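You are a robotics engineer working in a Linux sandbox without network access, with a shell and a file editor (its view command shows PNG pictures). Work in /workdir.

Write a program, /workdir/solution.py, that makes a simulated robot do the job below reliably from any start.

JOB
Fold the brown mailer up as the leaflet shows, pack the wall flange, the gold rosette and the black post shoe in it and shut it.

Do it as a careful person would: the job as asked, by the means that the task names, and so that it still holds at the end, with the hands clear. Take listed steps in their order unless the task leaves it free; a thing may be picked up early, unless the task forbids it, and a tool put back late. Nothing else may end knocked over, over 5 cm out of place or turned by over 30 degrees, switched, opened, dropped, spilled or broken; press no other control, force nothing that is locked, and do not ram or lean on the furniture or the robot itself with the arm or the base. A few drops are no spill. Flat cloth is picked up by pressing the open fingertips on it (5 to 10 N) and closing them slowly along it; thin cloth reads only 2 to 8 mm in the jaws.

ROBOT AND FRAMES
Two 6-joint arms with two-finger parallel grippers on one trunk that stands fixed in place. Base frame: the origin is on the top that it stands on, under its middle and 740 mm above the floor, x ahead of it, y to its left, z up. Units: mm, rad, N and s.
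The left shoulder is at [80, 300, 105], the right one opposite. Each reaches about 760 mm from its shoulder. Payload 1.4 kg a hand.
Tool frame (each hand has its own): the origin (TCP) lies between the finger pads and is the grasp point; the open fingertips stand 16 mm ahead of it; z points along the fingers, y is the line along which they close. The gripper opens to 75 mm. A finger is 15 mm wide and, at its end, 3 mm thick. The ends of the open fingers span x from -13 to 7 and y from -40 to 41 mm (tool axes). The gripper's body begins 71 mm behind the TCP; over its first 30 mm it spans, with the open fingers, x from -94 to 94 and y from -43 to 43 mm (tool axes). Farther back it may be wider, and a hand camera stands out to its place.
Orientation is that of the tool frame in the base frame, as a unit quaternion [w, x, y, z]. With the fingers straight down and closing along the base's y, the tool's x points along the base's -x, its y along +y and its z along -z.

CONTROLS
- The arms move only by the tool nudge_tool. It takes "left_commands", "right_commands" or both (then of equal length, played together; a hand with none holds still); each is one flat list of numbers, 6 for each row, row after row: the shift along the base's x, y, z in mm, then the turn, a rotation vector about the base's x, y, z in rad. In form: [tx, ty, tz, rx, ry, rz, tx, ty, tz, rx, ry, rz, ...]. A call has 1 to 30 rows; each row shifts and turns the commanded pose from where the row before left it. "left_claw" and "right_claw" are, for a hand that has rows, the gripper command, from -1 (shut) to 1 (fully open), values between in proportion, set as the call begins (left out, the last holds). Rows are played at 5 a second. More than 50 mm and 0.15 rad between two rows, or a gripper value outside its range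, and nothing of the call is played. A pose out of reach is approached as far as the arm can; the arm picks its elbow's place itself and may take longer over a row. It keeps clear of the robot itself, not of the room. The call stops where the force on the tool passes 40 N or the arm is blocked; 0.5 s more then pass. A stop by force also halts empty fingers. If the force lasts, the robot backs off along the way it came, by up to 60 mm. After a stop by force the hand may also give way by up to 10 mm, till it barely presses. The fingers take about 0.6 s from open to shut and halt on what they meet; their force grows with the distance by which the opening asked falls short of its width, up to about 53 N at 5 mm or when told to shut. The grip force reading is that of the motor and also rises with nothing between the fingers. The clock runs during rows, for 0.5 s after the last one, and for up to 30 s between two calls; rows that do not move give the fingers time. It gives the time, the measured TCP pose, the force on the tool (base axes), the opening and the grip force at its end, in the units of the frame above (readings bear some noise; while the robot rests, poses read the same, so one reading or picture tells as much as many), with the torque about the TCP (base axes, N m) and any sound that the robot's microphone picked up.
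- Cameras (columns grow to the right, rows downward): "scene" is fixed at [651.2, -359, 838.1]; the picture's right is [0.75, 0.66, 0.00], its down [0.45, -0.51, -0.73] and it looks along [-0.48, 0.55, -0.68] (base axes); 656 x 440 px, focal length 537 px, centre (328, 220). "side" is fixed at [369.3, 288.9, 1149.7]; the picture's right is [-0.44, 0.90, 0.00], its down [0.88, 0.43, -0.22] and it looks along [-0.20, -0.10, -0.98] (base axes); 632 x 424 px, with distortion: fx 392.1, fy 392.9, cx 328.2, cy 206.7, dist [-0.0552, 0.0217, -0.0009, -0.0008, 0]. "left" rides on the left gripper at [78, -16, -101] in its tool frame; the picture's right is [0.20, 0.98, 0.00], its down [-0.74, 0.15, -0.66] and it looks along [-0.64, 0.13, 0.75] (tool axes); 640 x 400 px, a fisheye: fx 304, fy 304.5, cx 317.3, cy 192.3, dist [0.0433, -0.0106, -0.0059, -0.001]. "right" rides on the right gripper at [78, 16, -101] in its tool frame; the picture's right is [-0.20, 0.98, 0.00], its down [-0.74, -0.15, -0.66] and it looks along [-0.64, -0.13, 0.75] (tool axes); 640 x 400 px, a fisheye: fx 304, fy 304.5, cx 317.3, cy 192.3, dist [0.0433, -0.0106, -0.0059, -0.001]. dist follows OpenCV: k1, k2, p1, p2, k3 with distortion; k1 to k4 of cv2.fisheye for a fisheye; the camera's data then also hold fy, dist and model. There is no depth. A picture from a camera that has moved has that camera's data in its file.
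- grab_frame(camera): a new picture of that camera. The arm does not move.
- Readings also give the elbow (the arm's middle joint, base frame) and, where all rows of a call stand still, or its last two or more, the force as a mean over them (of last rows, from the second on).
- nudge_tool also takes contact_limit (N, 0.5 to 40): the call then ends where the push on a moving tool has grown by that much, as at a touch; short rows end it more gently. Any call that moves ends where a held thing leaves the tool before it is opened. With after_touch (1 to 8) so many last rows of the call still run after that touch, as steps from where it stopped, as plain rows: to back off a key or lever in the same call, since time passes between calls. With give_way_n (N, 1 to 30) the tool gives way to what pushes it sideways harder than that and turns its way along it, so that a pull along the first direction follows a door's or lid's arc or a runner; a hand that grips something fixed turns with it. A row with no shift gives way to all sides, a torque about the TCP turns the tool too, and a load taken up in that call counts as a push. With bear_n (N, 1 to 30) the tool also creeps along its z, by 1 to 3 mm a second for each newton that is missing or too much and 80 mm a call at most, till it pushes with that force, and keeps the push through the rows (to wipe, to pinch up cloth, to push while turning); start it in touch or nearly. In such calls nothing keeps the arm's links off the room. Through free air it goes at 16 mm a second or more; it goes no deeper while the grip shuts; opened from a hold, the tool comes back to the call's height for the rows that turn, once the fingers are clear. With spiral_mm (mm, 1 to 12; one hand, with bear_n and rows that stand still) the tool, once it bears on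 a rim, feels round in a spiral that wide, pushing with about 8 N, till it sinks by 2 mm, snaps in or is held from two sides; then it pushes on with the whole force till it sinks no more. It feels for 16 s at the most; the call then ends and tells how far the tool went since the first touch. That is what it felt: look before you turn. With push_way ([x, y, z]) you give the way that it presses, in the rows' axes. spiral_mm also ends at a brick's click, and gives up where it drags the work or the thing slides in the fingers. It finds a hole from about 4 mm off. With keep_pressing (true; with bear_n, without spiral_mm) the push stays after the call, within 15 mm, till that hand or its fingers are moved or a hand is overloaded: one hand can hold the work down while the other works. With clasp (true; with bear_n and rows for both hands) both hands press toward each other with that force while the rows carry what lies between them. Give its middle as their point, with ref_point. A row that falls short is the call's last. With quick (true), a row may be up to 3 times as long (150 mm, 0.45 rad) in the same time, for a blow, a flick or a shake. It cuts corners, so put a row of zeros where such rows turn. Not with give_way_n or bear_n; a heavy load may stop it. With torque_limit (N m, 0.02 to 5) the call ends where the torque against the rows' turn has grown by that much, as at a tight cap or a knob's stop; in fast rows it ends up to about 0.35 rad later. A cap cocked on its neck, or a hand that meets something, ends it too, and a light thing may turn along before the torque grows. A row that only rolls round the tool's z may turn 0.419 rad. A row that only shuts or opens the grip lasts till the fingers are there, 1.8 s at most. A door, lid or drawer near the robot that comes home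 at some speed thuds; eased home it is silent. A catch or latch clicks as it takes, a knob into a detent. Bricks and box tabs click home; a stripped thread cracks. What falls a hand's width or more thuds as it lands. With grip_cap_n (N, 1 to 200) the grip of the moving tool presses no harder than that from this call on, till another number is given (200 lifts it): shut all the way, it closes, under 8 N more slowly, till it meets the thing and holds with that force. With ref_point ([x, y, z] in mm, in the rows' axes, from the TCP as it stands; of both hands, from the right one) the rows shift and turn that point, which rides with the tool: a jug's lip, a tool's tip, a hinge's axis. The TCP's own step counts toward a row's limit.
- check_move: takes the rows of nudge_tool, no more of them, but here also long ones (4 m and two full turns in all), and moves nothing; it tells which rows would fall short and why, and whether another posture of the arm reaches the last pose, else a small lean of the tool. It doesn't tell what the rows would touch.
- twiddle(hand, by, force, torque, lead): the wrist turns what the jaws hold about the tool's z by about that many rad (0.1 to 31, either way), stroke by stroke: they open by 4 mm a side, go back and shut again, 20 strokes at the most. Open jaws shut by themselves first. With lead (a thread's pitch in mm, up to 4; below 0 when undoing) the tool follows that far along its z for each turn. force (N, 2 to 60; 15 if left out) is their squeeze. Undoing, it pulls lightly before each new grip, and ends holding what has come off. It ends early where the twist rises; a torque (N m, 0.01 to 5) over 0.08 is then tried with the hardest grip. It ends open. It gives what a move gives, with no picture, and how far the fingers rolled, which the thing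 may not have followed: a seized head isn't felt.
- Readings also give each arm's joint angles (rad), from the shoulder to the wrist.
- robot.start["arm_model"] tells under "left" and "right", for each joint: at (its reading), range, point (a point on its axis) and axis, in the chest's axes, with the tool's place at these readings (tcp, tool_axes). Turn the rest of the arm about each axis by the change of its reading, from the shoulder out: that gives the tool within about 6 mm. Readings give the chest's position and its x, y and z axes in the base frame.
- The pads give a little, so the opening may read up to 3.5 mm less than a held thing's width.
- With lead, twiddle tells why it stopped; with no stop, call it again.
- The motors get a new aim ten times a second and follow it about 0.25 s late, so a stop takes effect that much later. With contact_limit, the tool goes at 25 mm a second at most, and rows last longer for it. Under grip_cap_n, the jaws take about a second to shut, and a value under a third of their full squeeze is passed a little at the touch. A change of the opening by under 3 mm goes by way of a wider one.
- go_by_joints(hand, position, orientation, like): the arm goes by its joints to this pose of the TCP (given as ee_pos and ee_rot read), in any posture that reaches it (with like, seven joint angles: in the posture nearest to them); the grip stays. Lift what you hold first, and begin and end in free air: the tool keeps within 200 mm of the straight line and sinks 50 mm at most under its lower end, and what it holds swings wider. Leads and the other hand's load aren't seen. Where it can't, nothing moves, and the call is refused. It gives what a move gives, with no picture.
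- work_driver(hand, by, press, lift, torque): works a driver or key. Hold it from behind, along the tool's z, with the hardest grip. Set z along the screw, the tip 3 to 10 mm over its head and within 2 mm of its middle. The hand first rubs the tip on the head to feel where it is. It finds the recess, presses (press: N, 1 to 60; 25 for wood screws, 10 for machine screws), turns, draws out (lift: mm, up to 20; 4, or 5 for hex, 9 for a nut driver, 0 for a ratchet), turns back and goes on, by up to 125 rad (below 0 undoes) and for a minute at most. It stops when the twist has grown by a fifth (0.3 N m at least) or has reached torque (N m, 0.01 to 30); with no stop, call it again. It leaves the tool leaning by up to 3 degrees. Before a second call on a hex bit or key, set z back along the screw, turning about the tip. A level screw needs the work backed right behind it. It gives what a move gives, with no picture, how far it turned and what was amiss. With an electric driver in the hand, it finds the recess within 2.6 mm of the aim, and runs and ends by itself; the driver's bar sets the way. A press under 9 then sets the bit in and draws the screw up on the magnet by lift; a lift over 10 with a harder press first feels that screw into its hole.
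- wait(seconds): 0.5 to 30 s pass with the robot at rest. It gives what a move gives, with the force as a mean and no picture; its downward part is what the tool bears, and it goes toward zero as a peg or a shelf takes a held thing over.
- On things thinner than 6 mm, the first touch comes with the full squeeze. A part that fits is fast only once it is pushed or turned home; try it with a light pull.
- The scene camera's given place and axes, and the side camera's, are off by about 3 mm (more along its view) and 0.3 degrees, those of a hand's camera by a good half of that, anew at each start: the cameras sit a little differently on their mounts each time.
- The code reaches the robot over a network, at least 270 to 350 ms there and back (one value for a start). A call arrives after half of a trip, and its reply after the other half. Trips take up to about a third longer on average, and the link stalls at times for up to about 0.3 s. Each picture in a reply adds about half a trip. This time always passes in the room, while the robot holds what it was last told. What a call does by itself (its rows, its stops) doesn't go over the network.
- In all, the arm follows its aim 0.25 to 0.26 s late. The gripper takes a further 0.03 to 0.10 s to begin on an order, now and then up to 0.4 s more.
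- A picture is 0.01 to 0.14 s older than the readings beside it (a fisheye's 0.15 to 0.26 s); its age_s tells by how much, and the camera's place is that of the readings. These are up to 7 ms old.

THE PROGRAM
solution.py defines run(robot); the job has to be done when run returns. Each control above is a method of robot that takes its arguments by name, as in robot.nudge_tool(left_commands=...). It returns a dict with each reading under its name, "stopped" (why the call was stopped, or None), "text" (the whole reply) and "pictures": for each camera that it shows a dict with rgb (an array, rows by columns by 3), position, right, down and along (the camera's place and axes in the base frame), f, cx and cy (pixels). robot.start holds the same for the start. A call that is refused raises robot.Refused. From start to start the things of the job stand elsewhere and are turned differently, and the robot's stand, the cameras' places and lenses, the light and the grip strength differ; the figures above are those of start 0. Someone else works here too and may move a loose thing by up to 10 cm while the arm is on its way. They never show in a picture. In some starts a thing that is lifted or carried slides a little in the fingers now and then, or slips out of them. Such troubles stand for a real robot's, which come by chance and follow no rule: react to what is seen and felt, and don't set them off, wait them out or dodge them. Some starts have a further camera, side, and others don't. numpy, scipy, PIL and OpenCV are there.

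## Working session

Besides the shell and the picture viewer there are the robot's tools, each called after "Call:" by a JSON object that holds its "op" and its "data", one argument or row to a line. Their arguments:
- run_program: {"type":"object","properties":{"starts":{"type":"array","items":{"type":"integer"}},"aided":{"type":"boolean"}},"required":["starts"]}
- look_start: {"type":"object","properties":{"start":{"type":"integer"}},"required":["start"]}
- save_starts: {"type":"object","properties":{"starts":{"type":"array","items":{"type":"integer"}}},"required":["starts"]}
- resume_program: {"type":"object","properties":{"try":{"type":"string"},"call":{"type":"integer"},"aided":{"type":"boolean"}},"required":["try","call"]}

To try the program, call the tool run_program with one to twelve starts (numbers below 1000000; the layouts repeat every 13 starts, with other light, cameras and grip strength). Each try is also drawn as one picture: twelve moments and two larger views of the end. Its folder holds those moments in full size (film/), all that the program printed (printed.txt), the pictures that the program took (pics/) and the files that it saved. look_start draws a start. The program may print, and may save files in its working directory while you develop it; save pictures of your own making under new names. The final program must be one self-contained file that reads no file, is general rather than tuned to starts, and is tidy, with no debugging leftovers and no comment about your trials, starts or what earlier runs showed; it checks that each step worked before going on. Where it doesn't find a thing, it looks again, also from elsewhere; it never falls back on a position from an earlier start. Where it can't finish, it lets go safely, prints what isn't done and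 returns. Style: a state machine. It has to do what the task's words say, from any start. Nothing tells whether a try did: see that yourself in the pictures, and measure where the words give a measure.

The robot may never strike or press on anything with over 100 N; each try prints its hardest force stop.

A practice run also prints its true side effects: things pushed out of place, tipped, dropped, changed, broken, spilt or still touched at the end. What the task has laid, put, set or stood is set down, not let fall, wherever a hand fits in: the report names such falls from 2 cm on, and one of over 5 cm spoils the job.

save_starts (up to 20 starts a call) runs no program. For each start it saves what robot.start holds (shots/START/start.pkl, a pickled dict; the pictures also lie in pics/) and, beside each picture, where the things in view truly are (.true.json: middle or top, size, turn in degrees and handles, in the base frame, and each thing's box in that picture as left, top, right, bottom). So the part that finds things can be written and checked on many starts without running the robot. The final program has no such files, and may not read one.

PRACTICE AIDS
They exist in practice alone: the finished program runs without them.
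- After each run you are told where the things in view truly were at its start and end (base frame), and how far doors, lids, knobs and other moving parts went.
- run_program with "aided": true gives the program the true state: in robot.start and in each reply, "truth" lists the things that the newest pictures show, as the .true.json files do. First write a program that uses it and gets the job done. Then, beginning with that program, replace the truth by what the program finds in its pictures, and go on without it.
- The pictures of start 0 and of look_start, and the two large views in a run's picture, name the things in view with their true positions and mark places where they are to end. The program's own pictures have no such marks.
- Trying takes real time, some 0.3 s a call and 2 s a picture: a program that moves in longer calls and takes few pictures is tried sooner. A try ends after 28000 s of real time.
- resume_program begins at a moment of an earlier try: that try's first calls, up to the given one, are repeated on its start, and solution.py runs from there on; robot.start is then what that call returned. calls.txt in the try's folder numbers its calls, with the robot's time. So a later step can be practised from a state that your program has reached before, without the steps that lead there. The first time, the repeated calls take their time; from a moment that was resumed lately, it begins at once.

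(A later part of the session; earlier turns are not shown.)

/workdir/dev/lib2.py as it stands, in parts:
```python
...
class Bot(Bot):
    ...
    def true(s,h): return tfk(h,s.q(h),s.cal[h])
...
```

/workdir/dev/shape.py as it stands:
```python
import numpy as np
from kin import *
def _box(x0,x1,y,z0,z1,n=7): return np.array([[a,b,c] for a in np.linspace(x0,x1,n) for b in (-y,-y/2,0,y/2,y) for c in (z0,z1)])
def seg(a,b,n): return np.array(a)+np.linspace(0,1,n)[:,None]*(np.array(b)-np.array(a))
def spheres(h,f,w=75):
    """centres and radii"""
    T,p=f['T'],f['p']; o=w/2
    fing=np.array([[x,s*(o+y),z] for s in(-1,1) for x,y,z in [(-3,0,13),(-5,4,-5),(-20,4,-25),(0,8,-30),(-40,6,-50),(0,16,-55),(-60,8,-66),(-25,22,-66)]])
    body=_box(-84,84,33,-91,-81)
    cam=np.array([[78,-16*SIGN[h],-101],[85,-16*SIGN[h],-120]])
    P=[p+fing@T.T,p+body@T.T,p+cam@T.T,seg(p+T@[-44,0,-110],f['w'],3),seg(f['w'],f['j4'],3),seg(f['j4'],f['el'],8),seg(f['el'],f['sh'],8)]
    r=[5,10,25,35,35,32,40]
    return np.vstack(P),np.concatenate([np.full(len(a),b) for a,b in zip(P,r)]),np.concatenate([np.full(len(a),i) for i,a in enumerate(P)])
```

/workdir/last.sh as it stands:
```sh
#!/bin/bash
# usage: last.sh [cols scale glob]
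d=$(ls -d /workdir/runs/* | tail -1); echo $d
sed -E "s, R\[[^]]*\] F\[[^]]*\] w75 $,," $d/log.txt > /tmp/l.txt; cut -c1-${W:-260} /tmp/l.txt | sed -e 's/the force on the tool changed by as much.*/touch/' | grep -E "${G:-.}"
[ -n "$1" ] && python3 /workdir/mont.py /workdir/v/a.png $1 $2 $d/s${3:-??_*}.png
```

View /workdir/v/a.png

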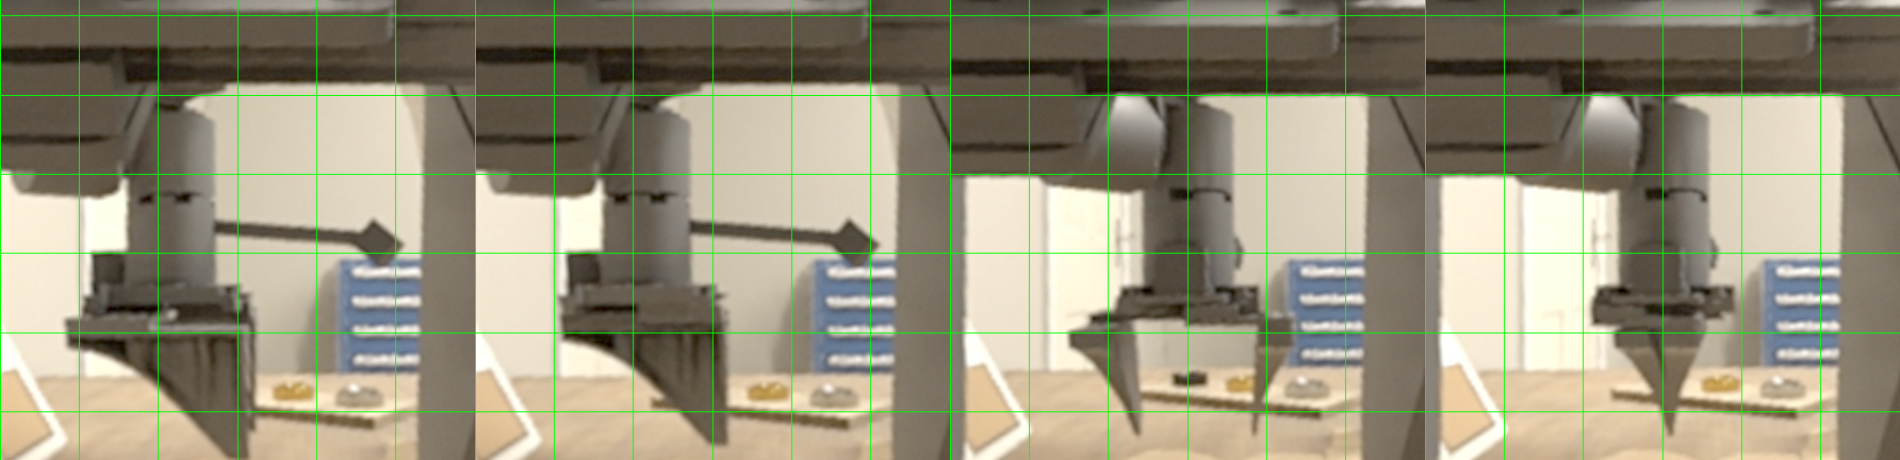

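```bash
cd /workdir; ls; ls dev; wc -l dev/*.py; cat dev/lib0.py dev/kin.py dev/cam.py
```

```text
dev
last.sh
lay.py
mont.py
pics
runs
shots
solution.py
start0
v
__pycache__
cam.py
guard.npy
k0.py
kin.py
lib0.py
lib1.py
lib2.py
log.txt
shape.py
t1.py
t2.py
t3.py
t4.py
t5.py
t6.py
t7.py
t8.py
   39 dev/cam.py
   18 dev/k0.py
   58 dev/kin.py
   98 dev/lib0.py
   54 dev/lib1.py
   99 dev/lib2.py
   13 dev/shape.py
   29 dev/t1.py
   55 dev/t2.py
   14 dev/t3.py
   14 dev/t4.py
   29 dev/t5.py
   27 dev/t6.py
   24 dev/t7.py
   29 dev/t8.py
  600 total
import numpy as np, pickle, cv2, json
from kin import *
np.set_printoptions(precision=1,suppress=True,linewidth=200)
DOWN=np.diag([-1.,1,-1])
LOG=open('log.txt','w')
def log(*a): print(*a,file=LOG,flush=True)
def rv(R): return Ro.from_matrix(R).as_rotvec()
def rot(v): return Ro.from_rotvec(v).as_matrix()
class Count:
    def __init__(s,r): s.r=r; s.count=0; s.start=r.start
    def __getattr__(s,n):
        s.count+=1; return getattr(s.r,n)
class Bot:
    def __init__(s,robot):
        s.r=Count(robot); s.last=robot.start; s.n=0; s.calls=[]; s.shots=[]; s.truth={}
        if 'left_ee_pos' not in s.last: s.last=robot.wait(seconds=0.5)
        s.note(robot.start)
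    def note(s,r):
        for t in r.get('truth') or []: s.truth[t['name'].replace('brown mailer ','')]=t
    def pose(s,h): return np.array(s.last[h+'_ee_pos']),quat2R(s.last[h+'_ee_rot'])
    def call(s,**k):
        r=s.r.nudge_tool(**k); s.last=r; s.n+=1
        s.calls.append((dict(s.cmd),{a:b for a,b in r.items() if a not in('truth','pictures','text')},k)); pickle.dump(s.calls,open('calls.pkl','wb'))
        ex={a:b for a,b in r.items() if not any(a.endswith(e) for e in('_ee_pos','_ee_rot','_ft_force','_ft_torque','_gripper_width','_grip_force','angles','_elbow','z of','position','axes','text','truth','pictures','time_s')) and b is not None}
        ex={a:b for a,b in ex.items() if 'mean force' not in a and 'pressing' not in a and 'so far' not in a and not a.startswith('stopped in')}
        log(f'{s.n}/{s.r.count}',*[f"{h[0].upper()}{np.array(r[h+'_ee_pos'])} F{np.array(r[h+'_ft_force']).round().astype(int)} w{r[h+'_gripper_width']:.0f}" for h in SIGN if h+'_commands' in k],ex or '')
        return r
    def shot(s,cam,tag=''):
        r=s.r.grab_frame(camera=cam); p=r['pictures'][cam]; s.note(r)
        s.shots.append(dict(cam=cam,tag=tag,pic=p,truth=r.get('truth'),read={k:v for k,v in s.last.items() if k not in('pictures','truth','text')}))
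        pickle.dump(s.shots,open('shots.pkl','wb'))
        cv2.imwrite(f's{len(s.shots)-1:02d}_{cam}_{tag}.png',p['rgb'][:,:,::-1])
        return p

def tool(yaw,tilt=0,lean=0):
    """fingers down, camera looking along azimuth yaw(deg); tilt>0 swings the fingertips forward (away from camera); lean about forward axis"""
    return rz(np.radians(yaw))@ry(-np.radians(tilt))@rx(np.radians(lean))@DOWN
def line(a,b,step=40,turn=0.14,n=None):
    (p0,R0),(p1,R1)=a,b; p1=np.asarray(p1,float); w=rv(R1@R0.T)
    n=n or max(1,int(np.ceil(max(np.linalg.norm(p1-p0)/step,np.linalg.norm(w)/turn))))
    return [(p0+(p1-p0)*k/n,rot(w*k/n)@R0) for k in range(1,n+1)]
def jline(h,a,b,step=40,turn=0.14):
    q0,m0=ik(h,*a); q1,m1=ik(h,*b)
    assert q1 is not None and m1>-0.01,('unreach',h,b[0],q1,m1)
    for n in range(1,200):
        P=[a]+[fk(h,q0+(q1-q0)*k/n) for k in range(1,n+1)]
        if all(np.linalg.norm(u[0]-v[0])<step and np.linalg.norm(rv(u[1]@v[1].T))<turn for u,v in zip(P,P[1:])): return P[1:]
class Bot(Bot):
    def __init__(s,robot):
        super().__init__(robot); s.cmd={h:s.pose(h) for h in SIGN}; s.hold=set()
    def play(s,paths,claw=None,**k):
        n=max(len(p) for p in paths.values())
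        paths=dict(paths)
        for h in s.hold:
            if h not in paths: paths[h]=[s.cmd[h]]
        moving=[h for h in paths if h not in s.hold or len(paths[h])>1]
        paths={h:list(p)+[p[-1]]*(n-len(p)) for h,p in paths.items()}
        for h,p in paths.items():
            m=[ik(h,*u) for u in p]; i=int(np.argmin([x[1] for x in m]))
            if m[i][1]<0: log('!! IK',h,i,p[i][0],m[i])
        for i in range(0,n,30):
            a={}
            for h,p in paths.items():
                rows=[]; c=s.cmd[h]
                for u in p[i:i+30]:
                    rows+=list(u[0]-c[0])+list(rv(u[1]@c[1].T)); c=u
                a[h+'_commands']=[float(x) for x in rows]; s.cmd[h]=c
                if claw and h in claw: a[h+'_claw']=claw[h]
            r=s.call(**a,**k)
            short=any('out of reach' in x for x in r)
            if r['stopped'] or short or 'bear_n' in k or 'give_way_n' in k:
                for h in moving:
                    if r['stopped'] or not short or any(x.startswith(h) and 'out of reach' in x for x in r): s.cmd[h]=s.pose(h)
                if r['stopped']: return r
        return r
    def go(s,h,p,R=None,claw=None,step=40,turn=0.14,joint=False,**k):
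        R=s.cmd[h][1] if R is None else R; g=(np.array(p,float),R)
        P=jline(h,s.cmd[h],g,step,turn) if joint else line(s.cmd[h],g,step,turn)
        return s.play({h:P},None if claw is None else {h:claw},**k)
    def by(s,h,d,**k): return s.go(h,s.cmd[h][0]+np.array(d,float),**k)
    def claw(s,h,c,**k): return s.play({h:[s.cmd[h]]*2},{h:c},**k)

def unit(v): v=np.asarray(v,float); return v/np.linalg.norm(v)
SHORT={'brown mailer':'base','front wall':'F','back wall':'B','lid':'lid','tuck flap':'tuck','left front ear':'LFe','right front ear':'RFe','left back ear':'LBe','right back ear':'RBe','left outer wall':'Lo','left wall top':'Lt','left inner wall':'Li','right outer wall':'Ro','right wall top':'Rt','right inner wall':'Ri','left lid wing':'Lw','right lid wing':'Rw'}
class Bot(Bot):
    def state(s,cam='side',tag=''):
        s.shot(cam,tag); t={x['name'].replace('brown mailer ',''):x for x in s.shots[-1]['truth']}
        m=s.truth['brown mailer']
        log('   STATE',len(s.shots)-1,tag,m['centre'],m['yaw'],m['tilt'],{SHORT[n]:round(x['now']) for n,x in t.items() if 'now' in x and abs(x['now'])>0.6})
        s.frame()
    def frame(s):
        m=s.truth['brown mailer']; s.O=np.array([*m['centre'][:2],0.]); s.B=rz(np.radians(m['yaw']))
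    def W(s,p): return s.O+s.B@np.array(p,float)
    def tp(s,p,R,tip):
        """pose (world) with the tool point tip at blank point p and blank-frame orientation R"""
        R=s.B@R; return s.W(p)-R@np.array(tip,float),R
    def touch(s,h,d=30,lim=4,**k):
        return s.by(h,[0,0,-d],step=5,contact_limit=lim,**k)
import numpy as np
from scipy.spatial.transform import Rotation as Ro
SIGN={'left':1.0,'right':-1.0}
QLO=np.array([-2.58309,-1.53589,0.03491,-1.53589,0.03491,-2.05949])
QHI=np.array([3.01942,2.05949,3.05433,1.53589,3.10669,2.05949])
L1=264.0; L2=np.hypot(245,60); A2=np.arctan2(60,245); L3=74.0; L4=166.3; OFF=44.0
def rx(a): c,s=np.cos(a),np.sin(a); return np.array([[1,0,0],[0,c,-s],[0,s,c]])
def ry(a): c,s=np.cos(a),np.sin(a); return np.array([[c,0,s],[0,1,0],[-s,0,c]])
def rz(a): c,s=np.cos(a),np.sin(a); return np.array([[c,-s,0],[s,c,0],[0,0,1]])
T0=np.array([[0,0,1.],[0,1,0],[-1,0,0]])
def fk(hand,q,full=False):
    s=SIGN[hand]; R=rz(-s*q[0]); base=np.array([60,300*s,105.])
    sh=base+R@[20,0,0]; R=R@ry(q[1]); el=sh+R@[0,0,L1]
    R3=R@ry(q[2]-np.pi/2); j4=el+R3@[245,0,60]
    R4=R3@ry(q[3]); w=j4+R4@[L3,0,0]
    R5=R4@rz(s*(q[4]-np.pi/2)); R6=R5@rx(-s*q[5])
    T=R6@T0; p=w+T@[OFF,0,L4]
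    if full: return dict(sh=sh,el=el,j4=j4,w=w,p=p,T=T,R2=R,R3=R3,R4=R4,R5=R5)
    return p,T
def ik(hand,p,T):
    """joint angles and the smallest margin to a joint limit (negative: out of reach)"""
    s=SIGN[hand]; w=np.asarray(p)-T@[OFF,0,L4]; d=w-[60,300*s,105]
    az=np.arctan2(d[1],d[0]); R=rz(az); z=R.T@T[:,2]
    a5=np.arcsin(np.clip(z[1],-1,1)); pitch=np.arctan2(-z[2],z[0])
    if pitch<-np.pi/2: pitch+=2*np.pi
    r=np.hypot(d[0],d[1])-20-L3*np.cos(pitch); v=d[2]+L3*np.sin(pitch)
    D=np.hypot(r,v); c=(D*D-L1*L1-L2*L2)/(2*L1*L2)
    if abs(c)>1: return None,-1.0
    b=np.arccos(c)
    q2=np.arctan2(r,v)-np.arctan2(L2*np.sin(b),L1+L2*np.cos(b)); q3=b+A2
    q4=pitch-q2-(q3-np.pi/2)
    M=(R@ry(pitch)@rz(a5)).T@T@T0.T
    q=np.array([-s*az,q2,q3,q4,np.pi/2+s*a5,-s*np.arctan2(M[2,1],M[1,1])])
    return q,float(np.min(np.minimum(q-QLO,QHI-q)))
def quat2R(q): return Ro.from_quat([q[1],q[2],q[3],q[0]]).as_matrix()
def R2quat(R): x,y,z,w=Ro.from_matrix(R).as_quat(); return [w,x,y,z]
if __name__=='__main__':
    np.set_printoptions(precision=3,suppress=True)
    print(fk('left',[0.665,0.319,1.326,1.51,1.566,-0.234]),quat2R([-0.006,0.434,0.901,-0.001]))
    print(ik('left',[306.5,118.8,157.8],quat2R([-0.006,0.434,0.901,-0.001])))
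    print(ik('right',[375.1,-297.0,151.9],quat2R([-0.019,0.001,1.0,0.002])))
    rng=np.random.default_rng(0)
    for h in SIGN:
        for i in range(5):
            q=rng.uniform([-1,0,1,0,1,-2],[2,1,2.5,1.5,2,2]); p,T=fk(h,q); print(np.abs(ik(h,p,T)[0]-q).max())
    D=np.diag([-1.,1,-1])
    for tilt in (0,-20,-40,-60,20):
      print('tilt',tilt,'(neg: fingers point outward)')
      for z in (16,50,90,130,170,220,280):
        ok=[r for r in range(0,800,5) if ik('left',[60+r,300,z],ry(np.radians(tilt))@D)[1]>0.0]
        print('  z',z,(ok[0],ok[-1],len(ok)*5) if ok else None,end='')
      print()
def jac(hand,q,tip=(0,0,0)):
    p,T=fk(hand,q); x=p+T@tip; J=np.zeros((6,6))
    for i in range(6):
        d=np.array(q,float); d[i]+=1e-5; p2,T2=fk(hand,d)
        J[:3,i]=(p2+T2@tip-x)/1e-5; J[3:,i]=Ro.from_matrix(T2@T.T).as_rotvec()/1e-5
    return J
import numpy as np, cv2
def camR(p): return np.array([p['right'],p['down'],p['along']],float)
def lens(p,c):
    """camera-frame points -> pixels"""
    c=np.asarray(c,float); x,y,z=c[...,0],c[...,1],c[...,2]
    fy=p.get('fy',p['f']); d=p.get('dist')
    if p.get('model')=='fisheye':
        r=np.hypot(x,y)+1e-9; t=np.arctan2(r,z); t2=t*t
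        k=t*(1+t2*(d[0]+t2*(d[1]+t2*(d[2]+t2*d[3]))))/r
        k=np.where(t>1.35,1e3,k)
        u,v=x*k,y*k
    else:
        z=np.where(z<1,1e-3,z); u,v=x/z,y/z
        if d is not None:
            r2=np.minimum(u*u+v*v,2.0); k=1+r2*(d[0]+r2*(d[1]+r2*d[4]))
            u,v=u*k+2*d[2]*u*v+d[3]*(r2+2*u*u),v*k+d[2]*(r2+2*v*v)+2*d[3]*u*v
    return np.stack([p['f']*u+p['cx'],fy*v+p['cy']],-1)
def project(p,X): return lens(p,(np.asarray(X,float)-p['position'])@camR(p).T)
def ray(p,uv):
    uv=np.asarray(uv,float); fy=p.get('fy',p['f']); d=p.get('dist')
    a=np.stack([(uv[...,0]-p['cx'])/p['f'],(uv[...,1]-p['cy'])/fy],-1)
    if p.get('model')=='fisheye':
        r=np.linalg.norm(a,axis=-1)+1e-12; t=r.copy()
        for _ in range(12):
            t2=t*t; t=r/(1+t2*(d[0]+t2*(d[1]+t2*(d[2]+t2*d[3]))))
        c=np.concatenate([a*(np.sin(t)/r)[...,None],np.cos(t)[...,None]],-1)
    else:
        c=np.concatenate([a,np.ones_like(a[...,:1])],-1)
        if d is not None:
            for _ in range(8):
                e=lens(p,c*1000)-uv; c[...,0]-=e[...,0]/p['f']; c[...,1]-=e[...,1]/fy
        c/=np.linalg.norm(c,axis=-1,keepdims=True)
    return c@camR(p)
def onplane(p,uv,z):
    r=ray(p,uv); return p['position']+r*((z-p['position'][2])/r[...,2:3])
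def ortho(p,o,ex,ey,xs,ys):
    X=np.asarray(o,float)+xs[None,:,None]*np.asarray(ex,float)+ys[:,None,None]*np.asarray(ey,float)
    uv=project(p,X).astype(np.float32)
    return cv2.remap(p['rgb'],uv[...,0],uv[...,1],cv2.INTER_CUBIC)
```

```bash
cd /workdir; cat dev/lib1.py dev/lib2.py; cat dev/last.sh; cat solution.py
```

```text
from lib0 import *
from cam import *
from scipy.ndimage import map_coordinates
KQ=np.array([80,80,80,10,10,10.])
half=[(0,-117),(7,-120),(10,-127),(95,-127),(95,-125.5),(123,-123.5),(147,-108.5),(147,-63),(143,-59.5),(98,-57),(169,-57.5),(169,-53),(176,-53),(245,-48),(245,-41),(248.5,-41),(248.5,-19),(245,-19),(245,19),(248.5,19),(248.5,41),(245,41),(245,48),(176,53),(169,53),(169,57.5),(98,57),(143,59.5),(147,63),(147,108.5),(123,123.5),(95,125.5),(87,130.5),(97,132),(108,136.5),(120,144),(127,150),(140,165),(149,177.5),(149,208),(87,229.5),(87,237),(82.5,237),(82.5,281),(77,295),(62.5,301),(0,301)]
poly=np.array(half+[(-x,y) for x,y in half[::-1]],float)
pts=[];nr=[]
for a,b in zip(poly,np.roll(poly,-1,0)):
    L=np.linalg.norm(b-a)
    if L<8: continue
    d=(b-a)/L
    for t in np.arange(3,L-2,4):
        q=a+d*t
        if 50<abs(q[1])<60 and 95<abs(q[0])<150: continue
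        pts.append([*q,3]); nr.append([d[1],-d[0],0])
pts=np.array(pts); nr=np.array(nr)
def fitflat(p,O,B):
    g=cv2.GaussianBlur(p['rgb'].astype(np.float32),(0,0),0.8); g=np.log(g[...,0]+g[...,1]+10)
    dark=cv2.dilate(((p['rgb'][...,0].astype(int)-p['rgb'][...,2]<18)).astype(np.uint8),np.ones((5,5)))
    R=camR(p)@B; c=B.T@(p['position']-O)
    for rng in (25,25,16,10,6,4,3,2,2):
        f=lambda x,X: lens(p,(X-c-x[:3])@(R@Ro.from_rotvec(x[3:]/200).as_matrix().T).T)
        z=np.zeros(6); uv=f(z,pts); t=f(z,pts+np.cross([0,0,1],nr))-uv; n=np.stack([t[:,1],-t[:,0]],1); n/=np.linalg.norm(n,axis=1)[:,None]+1e-9
        n*=np.sign(((f(z,pts+nr)-uv)*n).sum(1))[:,None]
        s=np.arange(-rng,rng+.1,.25); S=uv[:,None]+s[None,:,None]*n[:,None]
        G=lambda S:map_coordinates(g,[S[...,1],S[...,0]],order=1,mode='nearest')
        e=G(S-n[:,None])-G(S+n[:,None]); D=map_coordinates(dark,[S[...,1],S[...,0]],order=0,mode='constant',cval=1); e[D>0]=0
        k=e.argmax(1); r=s[k]; ok=(e.max(1)>0.12)&(k>0)&(k<len(s)-1)
        J=np.stack([((f(np.eye(6)[i]*.1,pts)-uv)*n).sum(1)*10 for i in range(6)],1)[ok]; r=r[ok]; x=np.zeros(6)
        for it in range(15):
            w=1/(1+((r-J@x)/max(.6,rng/5))**2)**2 if it else np.ones(len(r))
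            x=np.linalg.solve(J.T@(J*w[:,None])+np.eye(6)*(.02*rng**2 if rng>8 else .01),J.T@(w*r))
        c=c+x[:3]; R=R@Ro.from_rotvec(x[3:]/200).as_matrix().T
    return c,R,ok.sum(),np.median(abs(r))
def loaded(h,pose,F,tip=(0,0,0),M=(0,0,0)):
    q,m=ik(h,*pose); J=jac(h,q,tip)
    return fk(h,q+(J[:3].T@np.asarray(F,float)/1000+J[3:].T@np.asarray(M,float))/KQ)
class Bot(Bot):
    def __init__(s,robot):
        super().__init__(robot); s.fix={h:(np.zeros(3),np.eye(3)) for h in SIGN}
    def calib(s,h):
        """tool-frame correction: true = read * fix"""
        s.last=s.r.wait(seconds=0.5); p=s.shot(h,'cal'); c,R,n,res=fitflat(p,s.O,s.B)
        D=(s.B@R.T)@camR(p); pr,Rr=s.pose(h)
        pt=s.W(c)+D@(pr-p['position']); Rt=D@Rr
        s.fix[h]=(Rr.T@(pt-pr),Rr.T@Rt)
        log('   CAL',h,n,round(res,2),pt-pr,np.degrees(rv(D)))
    def true(s,h):
        p,R=s.pose(h); d,E=s.fix[h]; return p+R@d,R@E
    def aim(s,h,pose,F=None,tip=(0,0,0)):
        d,E=s.fix[h]; R=pose[1]@E.T; g=(pose[0]-R@d,R)
        return g if F is None else loaded(h,g,F,tip)
    def tipat(s,h,tip):
        p,R=s.true(h); return s.B.T@(p+R@np.array(tip,float)-s.O)
from lib1 import *
import lib0, glob, os
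from scipy.optimize import least_squares
L,R='left','right'
class Stop(Exception): pass
def grav(h,q):
    f=fk(h,q,True); s=SIGN[h]; g=np.zeros(6)
    M=[(1.2,(f['sh']+f['el'])/2,1),(1.0,(f['el']+f['j4'])/2,2),(.45,(f['j4']+f['w'])/2,3),(.4,f['w'],4),(.7,f['p']-f['T']@[0,0,90],5)]
    ax=[None,(f['sh'],f['R2'][:,1]),(f['el'],f['R2'][:,1]),(f['j4'],f['R2'][:,1]),(f['w'],s*f['R4'][:,2])]
    for j in range(1,5):
        for m,c,k in M:
            if k>=j: g[j]+=9.81e-3*m*np.cross(ax[j][1],c-ax[j][0])[2]
    return g
SAG=np.radians([0,.065,.065,.45,.45,0])
def tfk(h,q,x):
    p,T=fk(h,q+x[:6]-SAG*grav(h,q)); return p+x[6:9],T
def tik(h,pose,x):
    q,m=ik(h,pose[0]-x[6:9],pose[1])
    if q is None: raise RuntimeError(('unreach',h,pose[0]))
    return q-x[:6]+SAG*grav(h,q)
def fitarm(h,d):
    sig=np.r_[np.radians([.5,.5,.5,3,3,3]),8,8,3]
    def res(x):
        r=[]
        for q,pt,Rt in d:
            p,T=tfk(h,q,x*sig); r+=[*(p-pt),*(rv(T@Rt.T)*150)]
        return np.r_[r,x]
    return least_squares(res,np.zeros(9),loss='soft_l1').x*sig
def loadcal(start):
    D=pickle.load(open(sorted(glob.glob(f'/workdir/runs/*_start{start}/cal.pkl'))[-1],'rb'))
    return {h:fitarm(h,[(ik(h,u[2],u[3])[0],u[4],u[5]) for u in D if u[0]==h and u[6]>120 and u[7]<.5]) for h in SIGN}
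class Bot(Bot):
    def __init__(s,robot):
        super().__init__(robot); s.start=int(os.getcwd().split('start')[-1].split('_')[0]); s.cal=loadcal(s.start)
        s.goal={h:s.true(h) for h in SIGN}; s.load={h:np.zeros(6) for h in SIGN}; s.trim={h:np.zeros(6) for h in SIGN}; s.off={h:np.zeros(6) for h in SIGN}
    def q(s,h): return ik(h,*s.pose(h))[0]
    def true(s,h): return tfk(h,s.q(h),s.cal[h])
    def w(s,h): return s.last[h+'_gripper_width']
    def order(s,h,pose,F=None,tip=(0,0,16)):
        q=tik(h,pose,s.cal[h])+s.trim[h]
        if F is not None: q=q+jac(h,q,tip)[:3].T@np.asarray(F,float)/1000/KQ
        return q
    def run(s,paths,claw=None,**k):
        """paths: hand -> list of (true pose, F, tip); interpolated in joint space to fit the row limits"""
        n=max(len(p) for p in paths.values()); Q={}
        for h,p in paths.items():
            p=[u if len(u)==3 else (u,None,(0,0,16)) for u in p]; p=p+[p[-1]]*(n-len(p))
            Q[h]=np.array([ik(h,*s.cmd[h])[0]]+[s.order(h,*u) for u in p]); s.goal[h]=p[-1][0]
        out={h:[] for h in paths}; st=k.pop('step',45); tn=k.pop('turn',.14)
        for i in range(n):
            for m in range(1,200):
                S={h:[fk(h,Q[h][i]+(Q[h][i+1]-Q[h][i])*j/m) for j in range(m+1)] for h in Q}
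                if all(np.linalg.norm(u[0]-v[0])<st and np.linalg.norm(rv(u[1]@v[1].T))<tn for P in S.values() for u,v in zip(P,P[1:])): break
            for h in Q: out[h]+=S[h][1:]
        for h in out:
            m=[ik(h,*u) for u in out[h]]; i=int(np.argmin([x[1] for x in m]))
            if m[i][1]<-.01: raise Stop(('ik',h,i,len(m),out[h][i][0],np.degrees(m[i][0]) if m[i][0] is not None else None))
        r=s.play(out,claw,**k)
        if any('out of reach' in x for x in r): raise Stop('short')
        return r
    def to(s,h,pose,F=None,tip=(0,0,16),claw=None,lin=False,**k):
        P=line(s.goal[h],pose,25,.14) if lin else [pose]
        return s.run({h:[(u,F,tip) for u in P]},None if claw is None else {h:claw},**k)
    def up(s,h,d,**k): return s.to(h,(s.goal[h][0]+np.array(d,float),s.goal[h][1]),lin=True,**k)
    def grip(s,h,w,n=2,**k): return s.play({h:[s.cmd[h]]*n},{h:max(-1,w/37.5-1)},**k)
    def err(s,h,tip=(0,0,16)):
        p,T=s.true(h); g=s.goal[h]; e=s.B.T@(p+T@tip-g[0]-g[1]@tip); a=np.degrees(s.B.T@rv(T@g[1].T)); log('      err',h,e,a); return e
    def tipat(s,h,tip):
        p,T=s.true(h); return s.B.T@(p+T@np.array(tip,float)-s.O)
    def look(s,tag='',cams=('side',)):
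        for c in cams: s.shot(c,tag)
        m=s.truth['brown mailer']; seen={x['name'].replace('brown mailer ','') for u in s.shots[-len(cams):] for x in u['truth']}
        s.ang={SHORT[n]:x['now'] for n,x in s.truth.items() if 'now' in x}
        log('   STATE',len(s.shots)-1,tag,m['centre'],m['yaw'],m['tilt'],'' if 'brown mailer' in seen else 'OLD',' '.join(f"{SHORT[n]}={x['now']:.0f}{'' if n in seen else '?'}" for n,x in s.truth.items() if 'now' in x and abs(x['now'])>1))
        s.frame()
def margin(h,poses):
    return min(ik(h,*u)[1] for u in poses)
def RX(a): return rx(np.radians(a))
def RY(a): return ry(np.radians(a))
def RZ(a): return rz(np.radians(a))

def guarded(f):
    def run(robot):
        b=Bot(robot)
        try: f(b)
        except (Stop,RuntimeError) as e:
            import traceback; log('STOP',e,[x.lineno for x in traceback.extract_tb(e.__traceback__) if 'solution' in x.filename]); b.look('stop',('scene','side'))
    return run
TIP=np.array([-3,0,16.])
from shape import spheres
def clear(h,pose,w=75):
    q,m=ik(h,*pose)
    if q is None: return -1,0,0,0
    P,r,k=spheres(h,fk(h,q,True),w); a=k<5
    pole=(np.hypot(P[:,0],P[:,1])-r-np.where(P[:,2]<90,50,20)).min()
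    base=(np.hypot(np.hypot(P[a,0]-60,P[a,1]-300*SIGN[h]),np.maximum(0,P[a,2]-125))-r[a]).min()
    return m,pole,base,(P[k>0,2]-r[k>0]).min()
def worst(h,poses):
    c=np.array([clear(h,u[0] if len(u)==3 else u) for u in poses]).min(0); c[0]=np.degrees(c[0]); return c
import sys; sys.path.insert(0,'/workdir/dev')
from lib2 import *
@guarded
def run(b):
    b.frame(); A=np.array
    b.to(L,(A([250,250,110.]),tool(-90,35)))
    for T,w in ((tool(0),75),(tool(0),0),(tool(90),75),(tool(90),0)):
        b.to(R,(A([270,-110,60.]),T),claw=w/37.5-1); b.grip(R,w); b.last=b.r.wait(seconds=.5); b.shot(L,str(w))
        S=b.shots[-1]; p=dict(S['pic']); pr,Rr=b.pose(L); pt,Rt=b.true(L); D=Rt@Rr.T
        p['position']=pt+D@(p['position']-pr)
        for k in('right','down','along'): p[k]=D@A(p[k])
        o,Tt=b.true(R); view=Tt.T@(o-p['position']); ax=0 if abs(view[1])>abs(view[0]) else 1
        im=ortho(p,o+(Tt[:,0]*-30 if ax else 0),Tt[:,ax],Tt[:,2],np.arange(-150,150,.6),np.arange(-260,30,.6))[:,:,::-1].copy()
        im=(255*(im/255.)**.55).astype(np.uint8)
        for v in range(-150,150,50): cv2.line(im,(int((v+150)/.6),0),(int((v+150)/.6),999),(0,255,0),1)
        for v in range(-250,30,50): cv2.line(im,(0,int((v+260)/.6)),(999,int((v+260)/.6)),(0,255,0),1)
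        cv2.imwrite(f'o{len(b.shots)}.png',im); log(view,ax)cat: dev/last.sh: No such file or directory
```

View /workdir/start0/pics/000_scene.png

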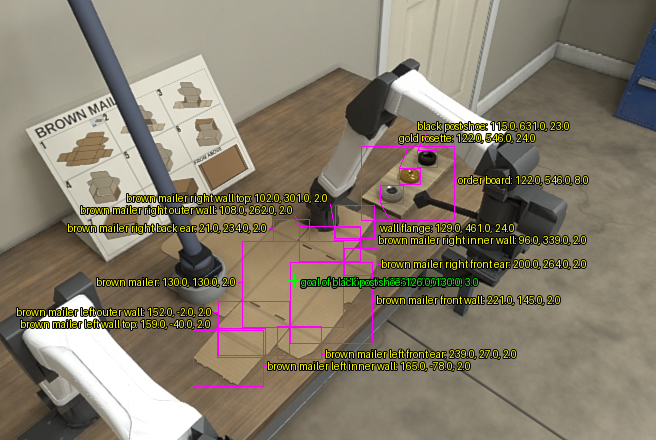

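```bash
cd /workdir; cat lay.py last.sh mont.py dev/shape.py; ls v runs; python3 -c "
import json
for t in json.load(open('shots/0/pics/000_side.true.json')): print(t)
" 2>&1 | head -40; ls shots/0 shots/0/pics
```

```text
import json,glob,pickle,sys
for s in map(int,sys.argv[1:]):
    th={}
    for f in glob.glob(f'shots/{s}/pics/*.true.json'):
        for t in json.load(open(f))['things']: th[t['name']]=t
    d=pickle.load(open(f'shots/{s}/start.pkl','rb'))
    print('==',s,list(d['pictures']),d['left_ee_pos'],d['right_ee_pos'],'scene',d['pictures']['scene']['position'],d['pictures']['scene']['f'], 'side', d['pictures'].get('side',{}).get('position'))
    for n in sorted(th):
        t=th[n]
        if 'moves' in t and s not in (11,12,7): 
            continue
        print('  ',n,{k:v for k,v in t.items() if k not in('name','box','tilt','moves')})
#!/bin/bash
# usage: last.sh [cols scale glob]
d=$(ls -d /workdir/runs/* | tail -1); echo $d
sed -E "s, R\[[^]]*\] F\[[^]]*\] w75 $,," $d/log.txt > /tmp/l.txt; cut -c1-${W:-260} /tmp/l.txt | sed -e 's/the force on the tool changed by as much.*/touch/' | grep -E "${G:-.}"
[ -n "$1" ] && python3 /workdir/mont.py /workdir/v/a.png $1 $2 $d/s${3:-??_*}.png
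import sys,cv2,numpy as np
def mont(files,out,cols=3,scale=1.0):
    ims=[cv2.imread(f) for f in files]
    ims=[i for i in ims if i is not None]
    h=max(i.shape[0] for i in ims); w=max(i.shape[1] for i in ims)
    rows=(len(ims)+cols-1)//cols
    M=np.zeros((rows*h,cols*w,3),np.uint8)
    for k,i in enumerate(ims):
        M[(k//cols)*h:(k//cols)*h+i.shape[0],(k%cols)*w:(k%cols)*w+i.shape[1]]=i
    if scale!=1: M=cv2.resize(M,None,fx=scale,fy=scale,interpolation=cv2.INTER_AREA if scale<1 else cv2.INTER_CUBIC)
    cv2.imwrite(out,M)
if __name__=='__main__':
    mont(sys.argv[4:],sys.argv[1],int(sys.argv[2]),float(sys.argv[3]))
import numpy as np
from kin import *
def _box(x0,x1,y,z0,z1,n=7): return np.array([[a,b,c] for a in np.linspace(x0,x1,n) for b in (-y,-y/2,0,y/2,y) for c in (z0,z1)])
def seg(a,b,n): return np.array(a)+np.linspace(0,1,n)[:,None]*(np.array(b)-np.array(a))
def spheres(h,f,w=75):
    """centres and radii"""
    T,p=f['T'],f['p']; o=w/2
    fing=np.array([[x,s*(o+y),z] for s in(-1,1) for x,y,z in [(-3,0,13),(-5,4,-5),(-20,4,-25),(0,8,-30),(-40,6,-50),(0,16,-55),(-60,8,-66),(-25,22,-66)]])
    body=_box(-84,84,33,-91,-81)
    cam=np.array([[78,-16*SIGN[h],-101],[85,-16*SIGN[h],-120]])
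    P=[p+fing@T.T,p+body@T.T,p+cam@T.T,seg(p+T@[-44,0,-110],f['w'],3),seg(f['w'],f['j4'],3),seg(f['j4'],f['el'],8),seg(f['el'],f['sh'],8)]
    r=[5,10,25,35,35,32,40]
    return np.vstack(P),np.concatenate([np.full(len(a),b) for a,b in zip(P,r)]),np.concatenate([np.full(len(a),i) for i,a in enumerate(P)])
runs:
002_start11
003_start12
004_start12
005_start12
006_start12
007_start12
008_start12
009_start12
010_start12
011_start12
012_start12
013_start12
014_start12
015_start12
016_start1
016_start12
017_start1
018_start1
019_start1
020_start1
021_start1
022_start1
023_start12

v:
a.png
b.png
c.png
time_s
things
shots/0:
pics
start.pkl

shots/0/pics:
000_left.json
000_left.png
000_left.true.json
000_right.json
000_right.png
000_right.true.json
000_scene.json
000_scene.png
000_scene.true.json
000_side.json
000_side.png
000_side.true.json
```

```bash
cd /workdir; python3 mont.py v/a.png 4 0.78 $(for i in 0 1 2 3 4 5 6 7 8 9 10 11 12; do echo shots/$i/pics/000_side.png; done); python3 -c "
import json
for t in json.load(open('shots/0/pics/000_side.true.json'))['things']: print(t)
" | cut -c1-330
```

```text
{'name': 'brown mailer', 'centre': [130.0, 130.0, 2.0], 'size': [196.0, 113.0, 3.0], 'yaw': 99.0, 'tilt': 0, 'foot_top_z': [0.0, 3.0], 'box': [279, 172, 351, 225]}
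{'name': 'wall flange', 'centre': [129.0, 461.0, 24.0], 'size': [54.0, 54.0, 17.0], 'yaw': 5.0, 'tilt': 0, 'foot_top_z': [15.0, 32.0], 'box': [408, 234, 426, 253]}
{'name': 'brown mailer inside', 'top': [126.0, 130.0, 3.0], 'size': [152.0, 86.0], 'yaw': 99.0}
{'name': 'gold rosette', 'centre': [122.0, 546.0, 24.0], 'size': [50.0, 50.0, 17.0], 'yaw': 5.0, 'tilt': 0, 'foot_top_z': [15.0, 32.0], 'box': [436, 246, 453, 263]}
{'name': 'black post shoe', 'centre': [115.0, 631.0, 23.0], 'size': [48.0, 48.0, 16.0], 'yaw': 5.0, 'tilt': 0, 'foot_top_z': [15.0, 31.0], 'box': [463, 256, 482, 273]}
{'name': 'brown mailer right front ear', 'centre': [200.0, 264.0, 2.0], 'handles': [[193.0, 282.0, 2.0]], 'moves': 'turns', 'axis': [0.99, 0.16, 0.0], 'pivot': [206.0, 239.0, 2.0], 'now': -0.0, 'shut_open': [90.0, 0.0], 'box': [333, 225, 345, 248]}
{'name': 'brown mailer front wall', 'centre': [221.0, 145.0, 2.0], 'moves': 'turns', 'axis': [0.16, -0.99, 0.0], 'pivot': [186.0, 140.0, 2.0], 'now': 0.0, 'shut_open': [90.0, 0.0], 'box': [272, 207, 340, 247]}
{'name': 'brown mailer right outer wall', 'centre': [108.0, 262.0, 2.0], 'moves': 'turns', 'axis': [0.99, 0.16, 0.0], 'pivot': [114.0, 227.0, 2.0], 'now': -0.0, 'shut_open': [90.0, 0.0], 'box': [341, 189, 365, 228]}
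{'name': 'brown mailer right wall top', 'centre': [102.0, 301.0, 2.0], 'moves': 'turns', 'axis': [0.99, 0.16, 0.0], 'pivot': [103.0, 297.0, 2.0], 'now': 0.0, 'shut_open': [90.0, 0.0]}
{'name': 'brown mailer right inner wall', 'centre': [96.0, 339.0, 2.0], 'handles': [[91.0, 365.0, 2.0]], 'moves': 'turns', 'axis': [0.99, 0.16, 0.0], 'pivot': [101.0, 304.0, 2.0], 'now': 0.0, 'shut_open': [90.0, 0.0], 'box': [367, 202, 397, 236]}
{'name': 'brown mailer left front ear', 'centre': [239.0, 27.0, 2.0], 'handles': [[239.0, 7.0, 2.0]], 'moves': 'turns', 'axis': [-0.99, -0.16, 0.0], 'pivot': [237.0, 52.0, 2.0], 'now': -0.0, 'shut_open': [90.0, 0.0], 'box': [257, 203, 279, 228]}
{'name': 'brown mailer left inner wall', 'centre': [165.0, -78.0, 2.0], 'handles': [[169.0, -105.0, 2.0]], 'moves': 'turns', 'axis': [-0.99, -0.16, 0.0], 'pivot': [159.0, -43.0, 2.0], 'now': 0.0, 'shut_open': [90.0, 0.0], 'box': [233, 160, 265, 198]}
{'name': 'brown mailer left wall top', 'centre': [159.0, -40.0, 2.0], 'moves': 'turns', 'axis': [-0.99, -0.16, 0.0], 'pivot': [158.0, -37.0, 2.0], 'now': 0.0, 'shut_open': [90.0, 0.0], 'box': [255, 166, 267, 199]}
{'name': 'order board', 'centre': [122.0, 546.0, 8.0], 'size': [110.0, 260.0, 15.0], 'yaw': 5.0, 'tilt': 0, 'foot_top_z': [0.0, 15.0], 'box': [396, 221, 491, 289]}
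{'name': 'brown mailer right back ear', 'centre': [21.0, 234.0, 2.0], 'handles': [[22.0, 254.0, 2.0]], 'moves': 'turns', 'axis': [0.99, 0.16, 0.0], 'pivot': [23.0, 209.0, 2.0], 'now': 0.0, 'shut_open': [90.0, 0.0], 'box': [350, 168, 371, 191]}
{'name': 'brown mailer left outer wall', 'centre': [152.0, -2.0, 2.0], 'moves': 'turns', 'axis': [-0.99, -0.16, 0.0], 'pivot': [146.0, 33.0, 2.0], 'now': -0.0, 'shut_open': [90.0, 0.0], 'box': [255, 165, 290, 206]}
```

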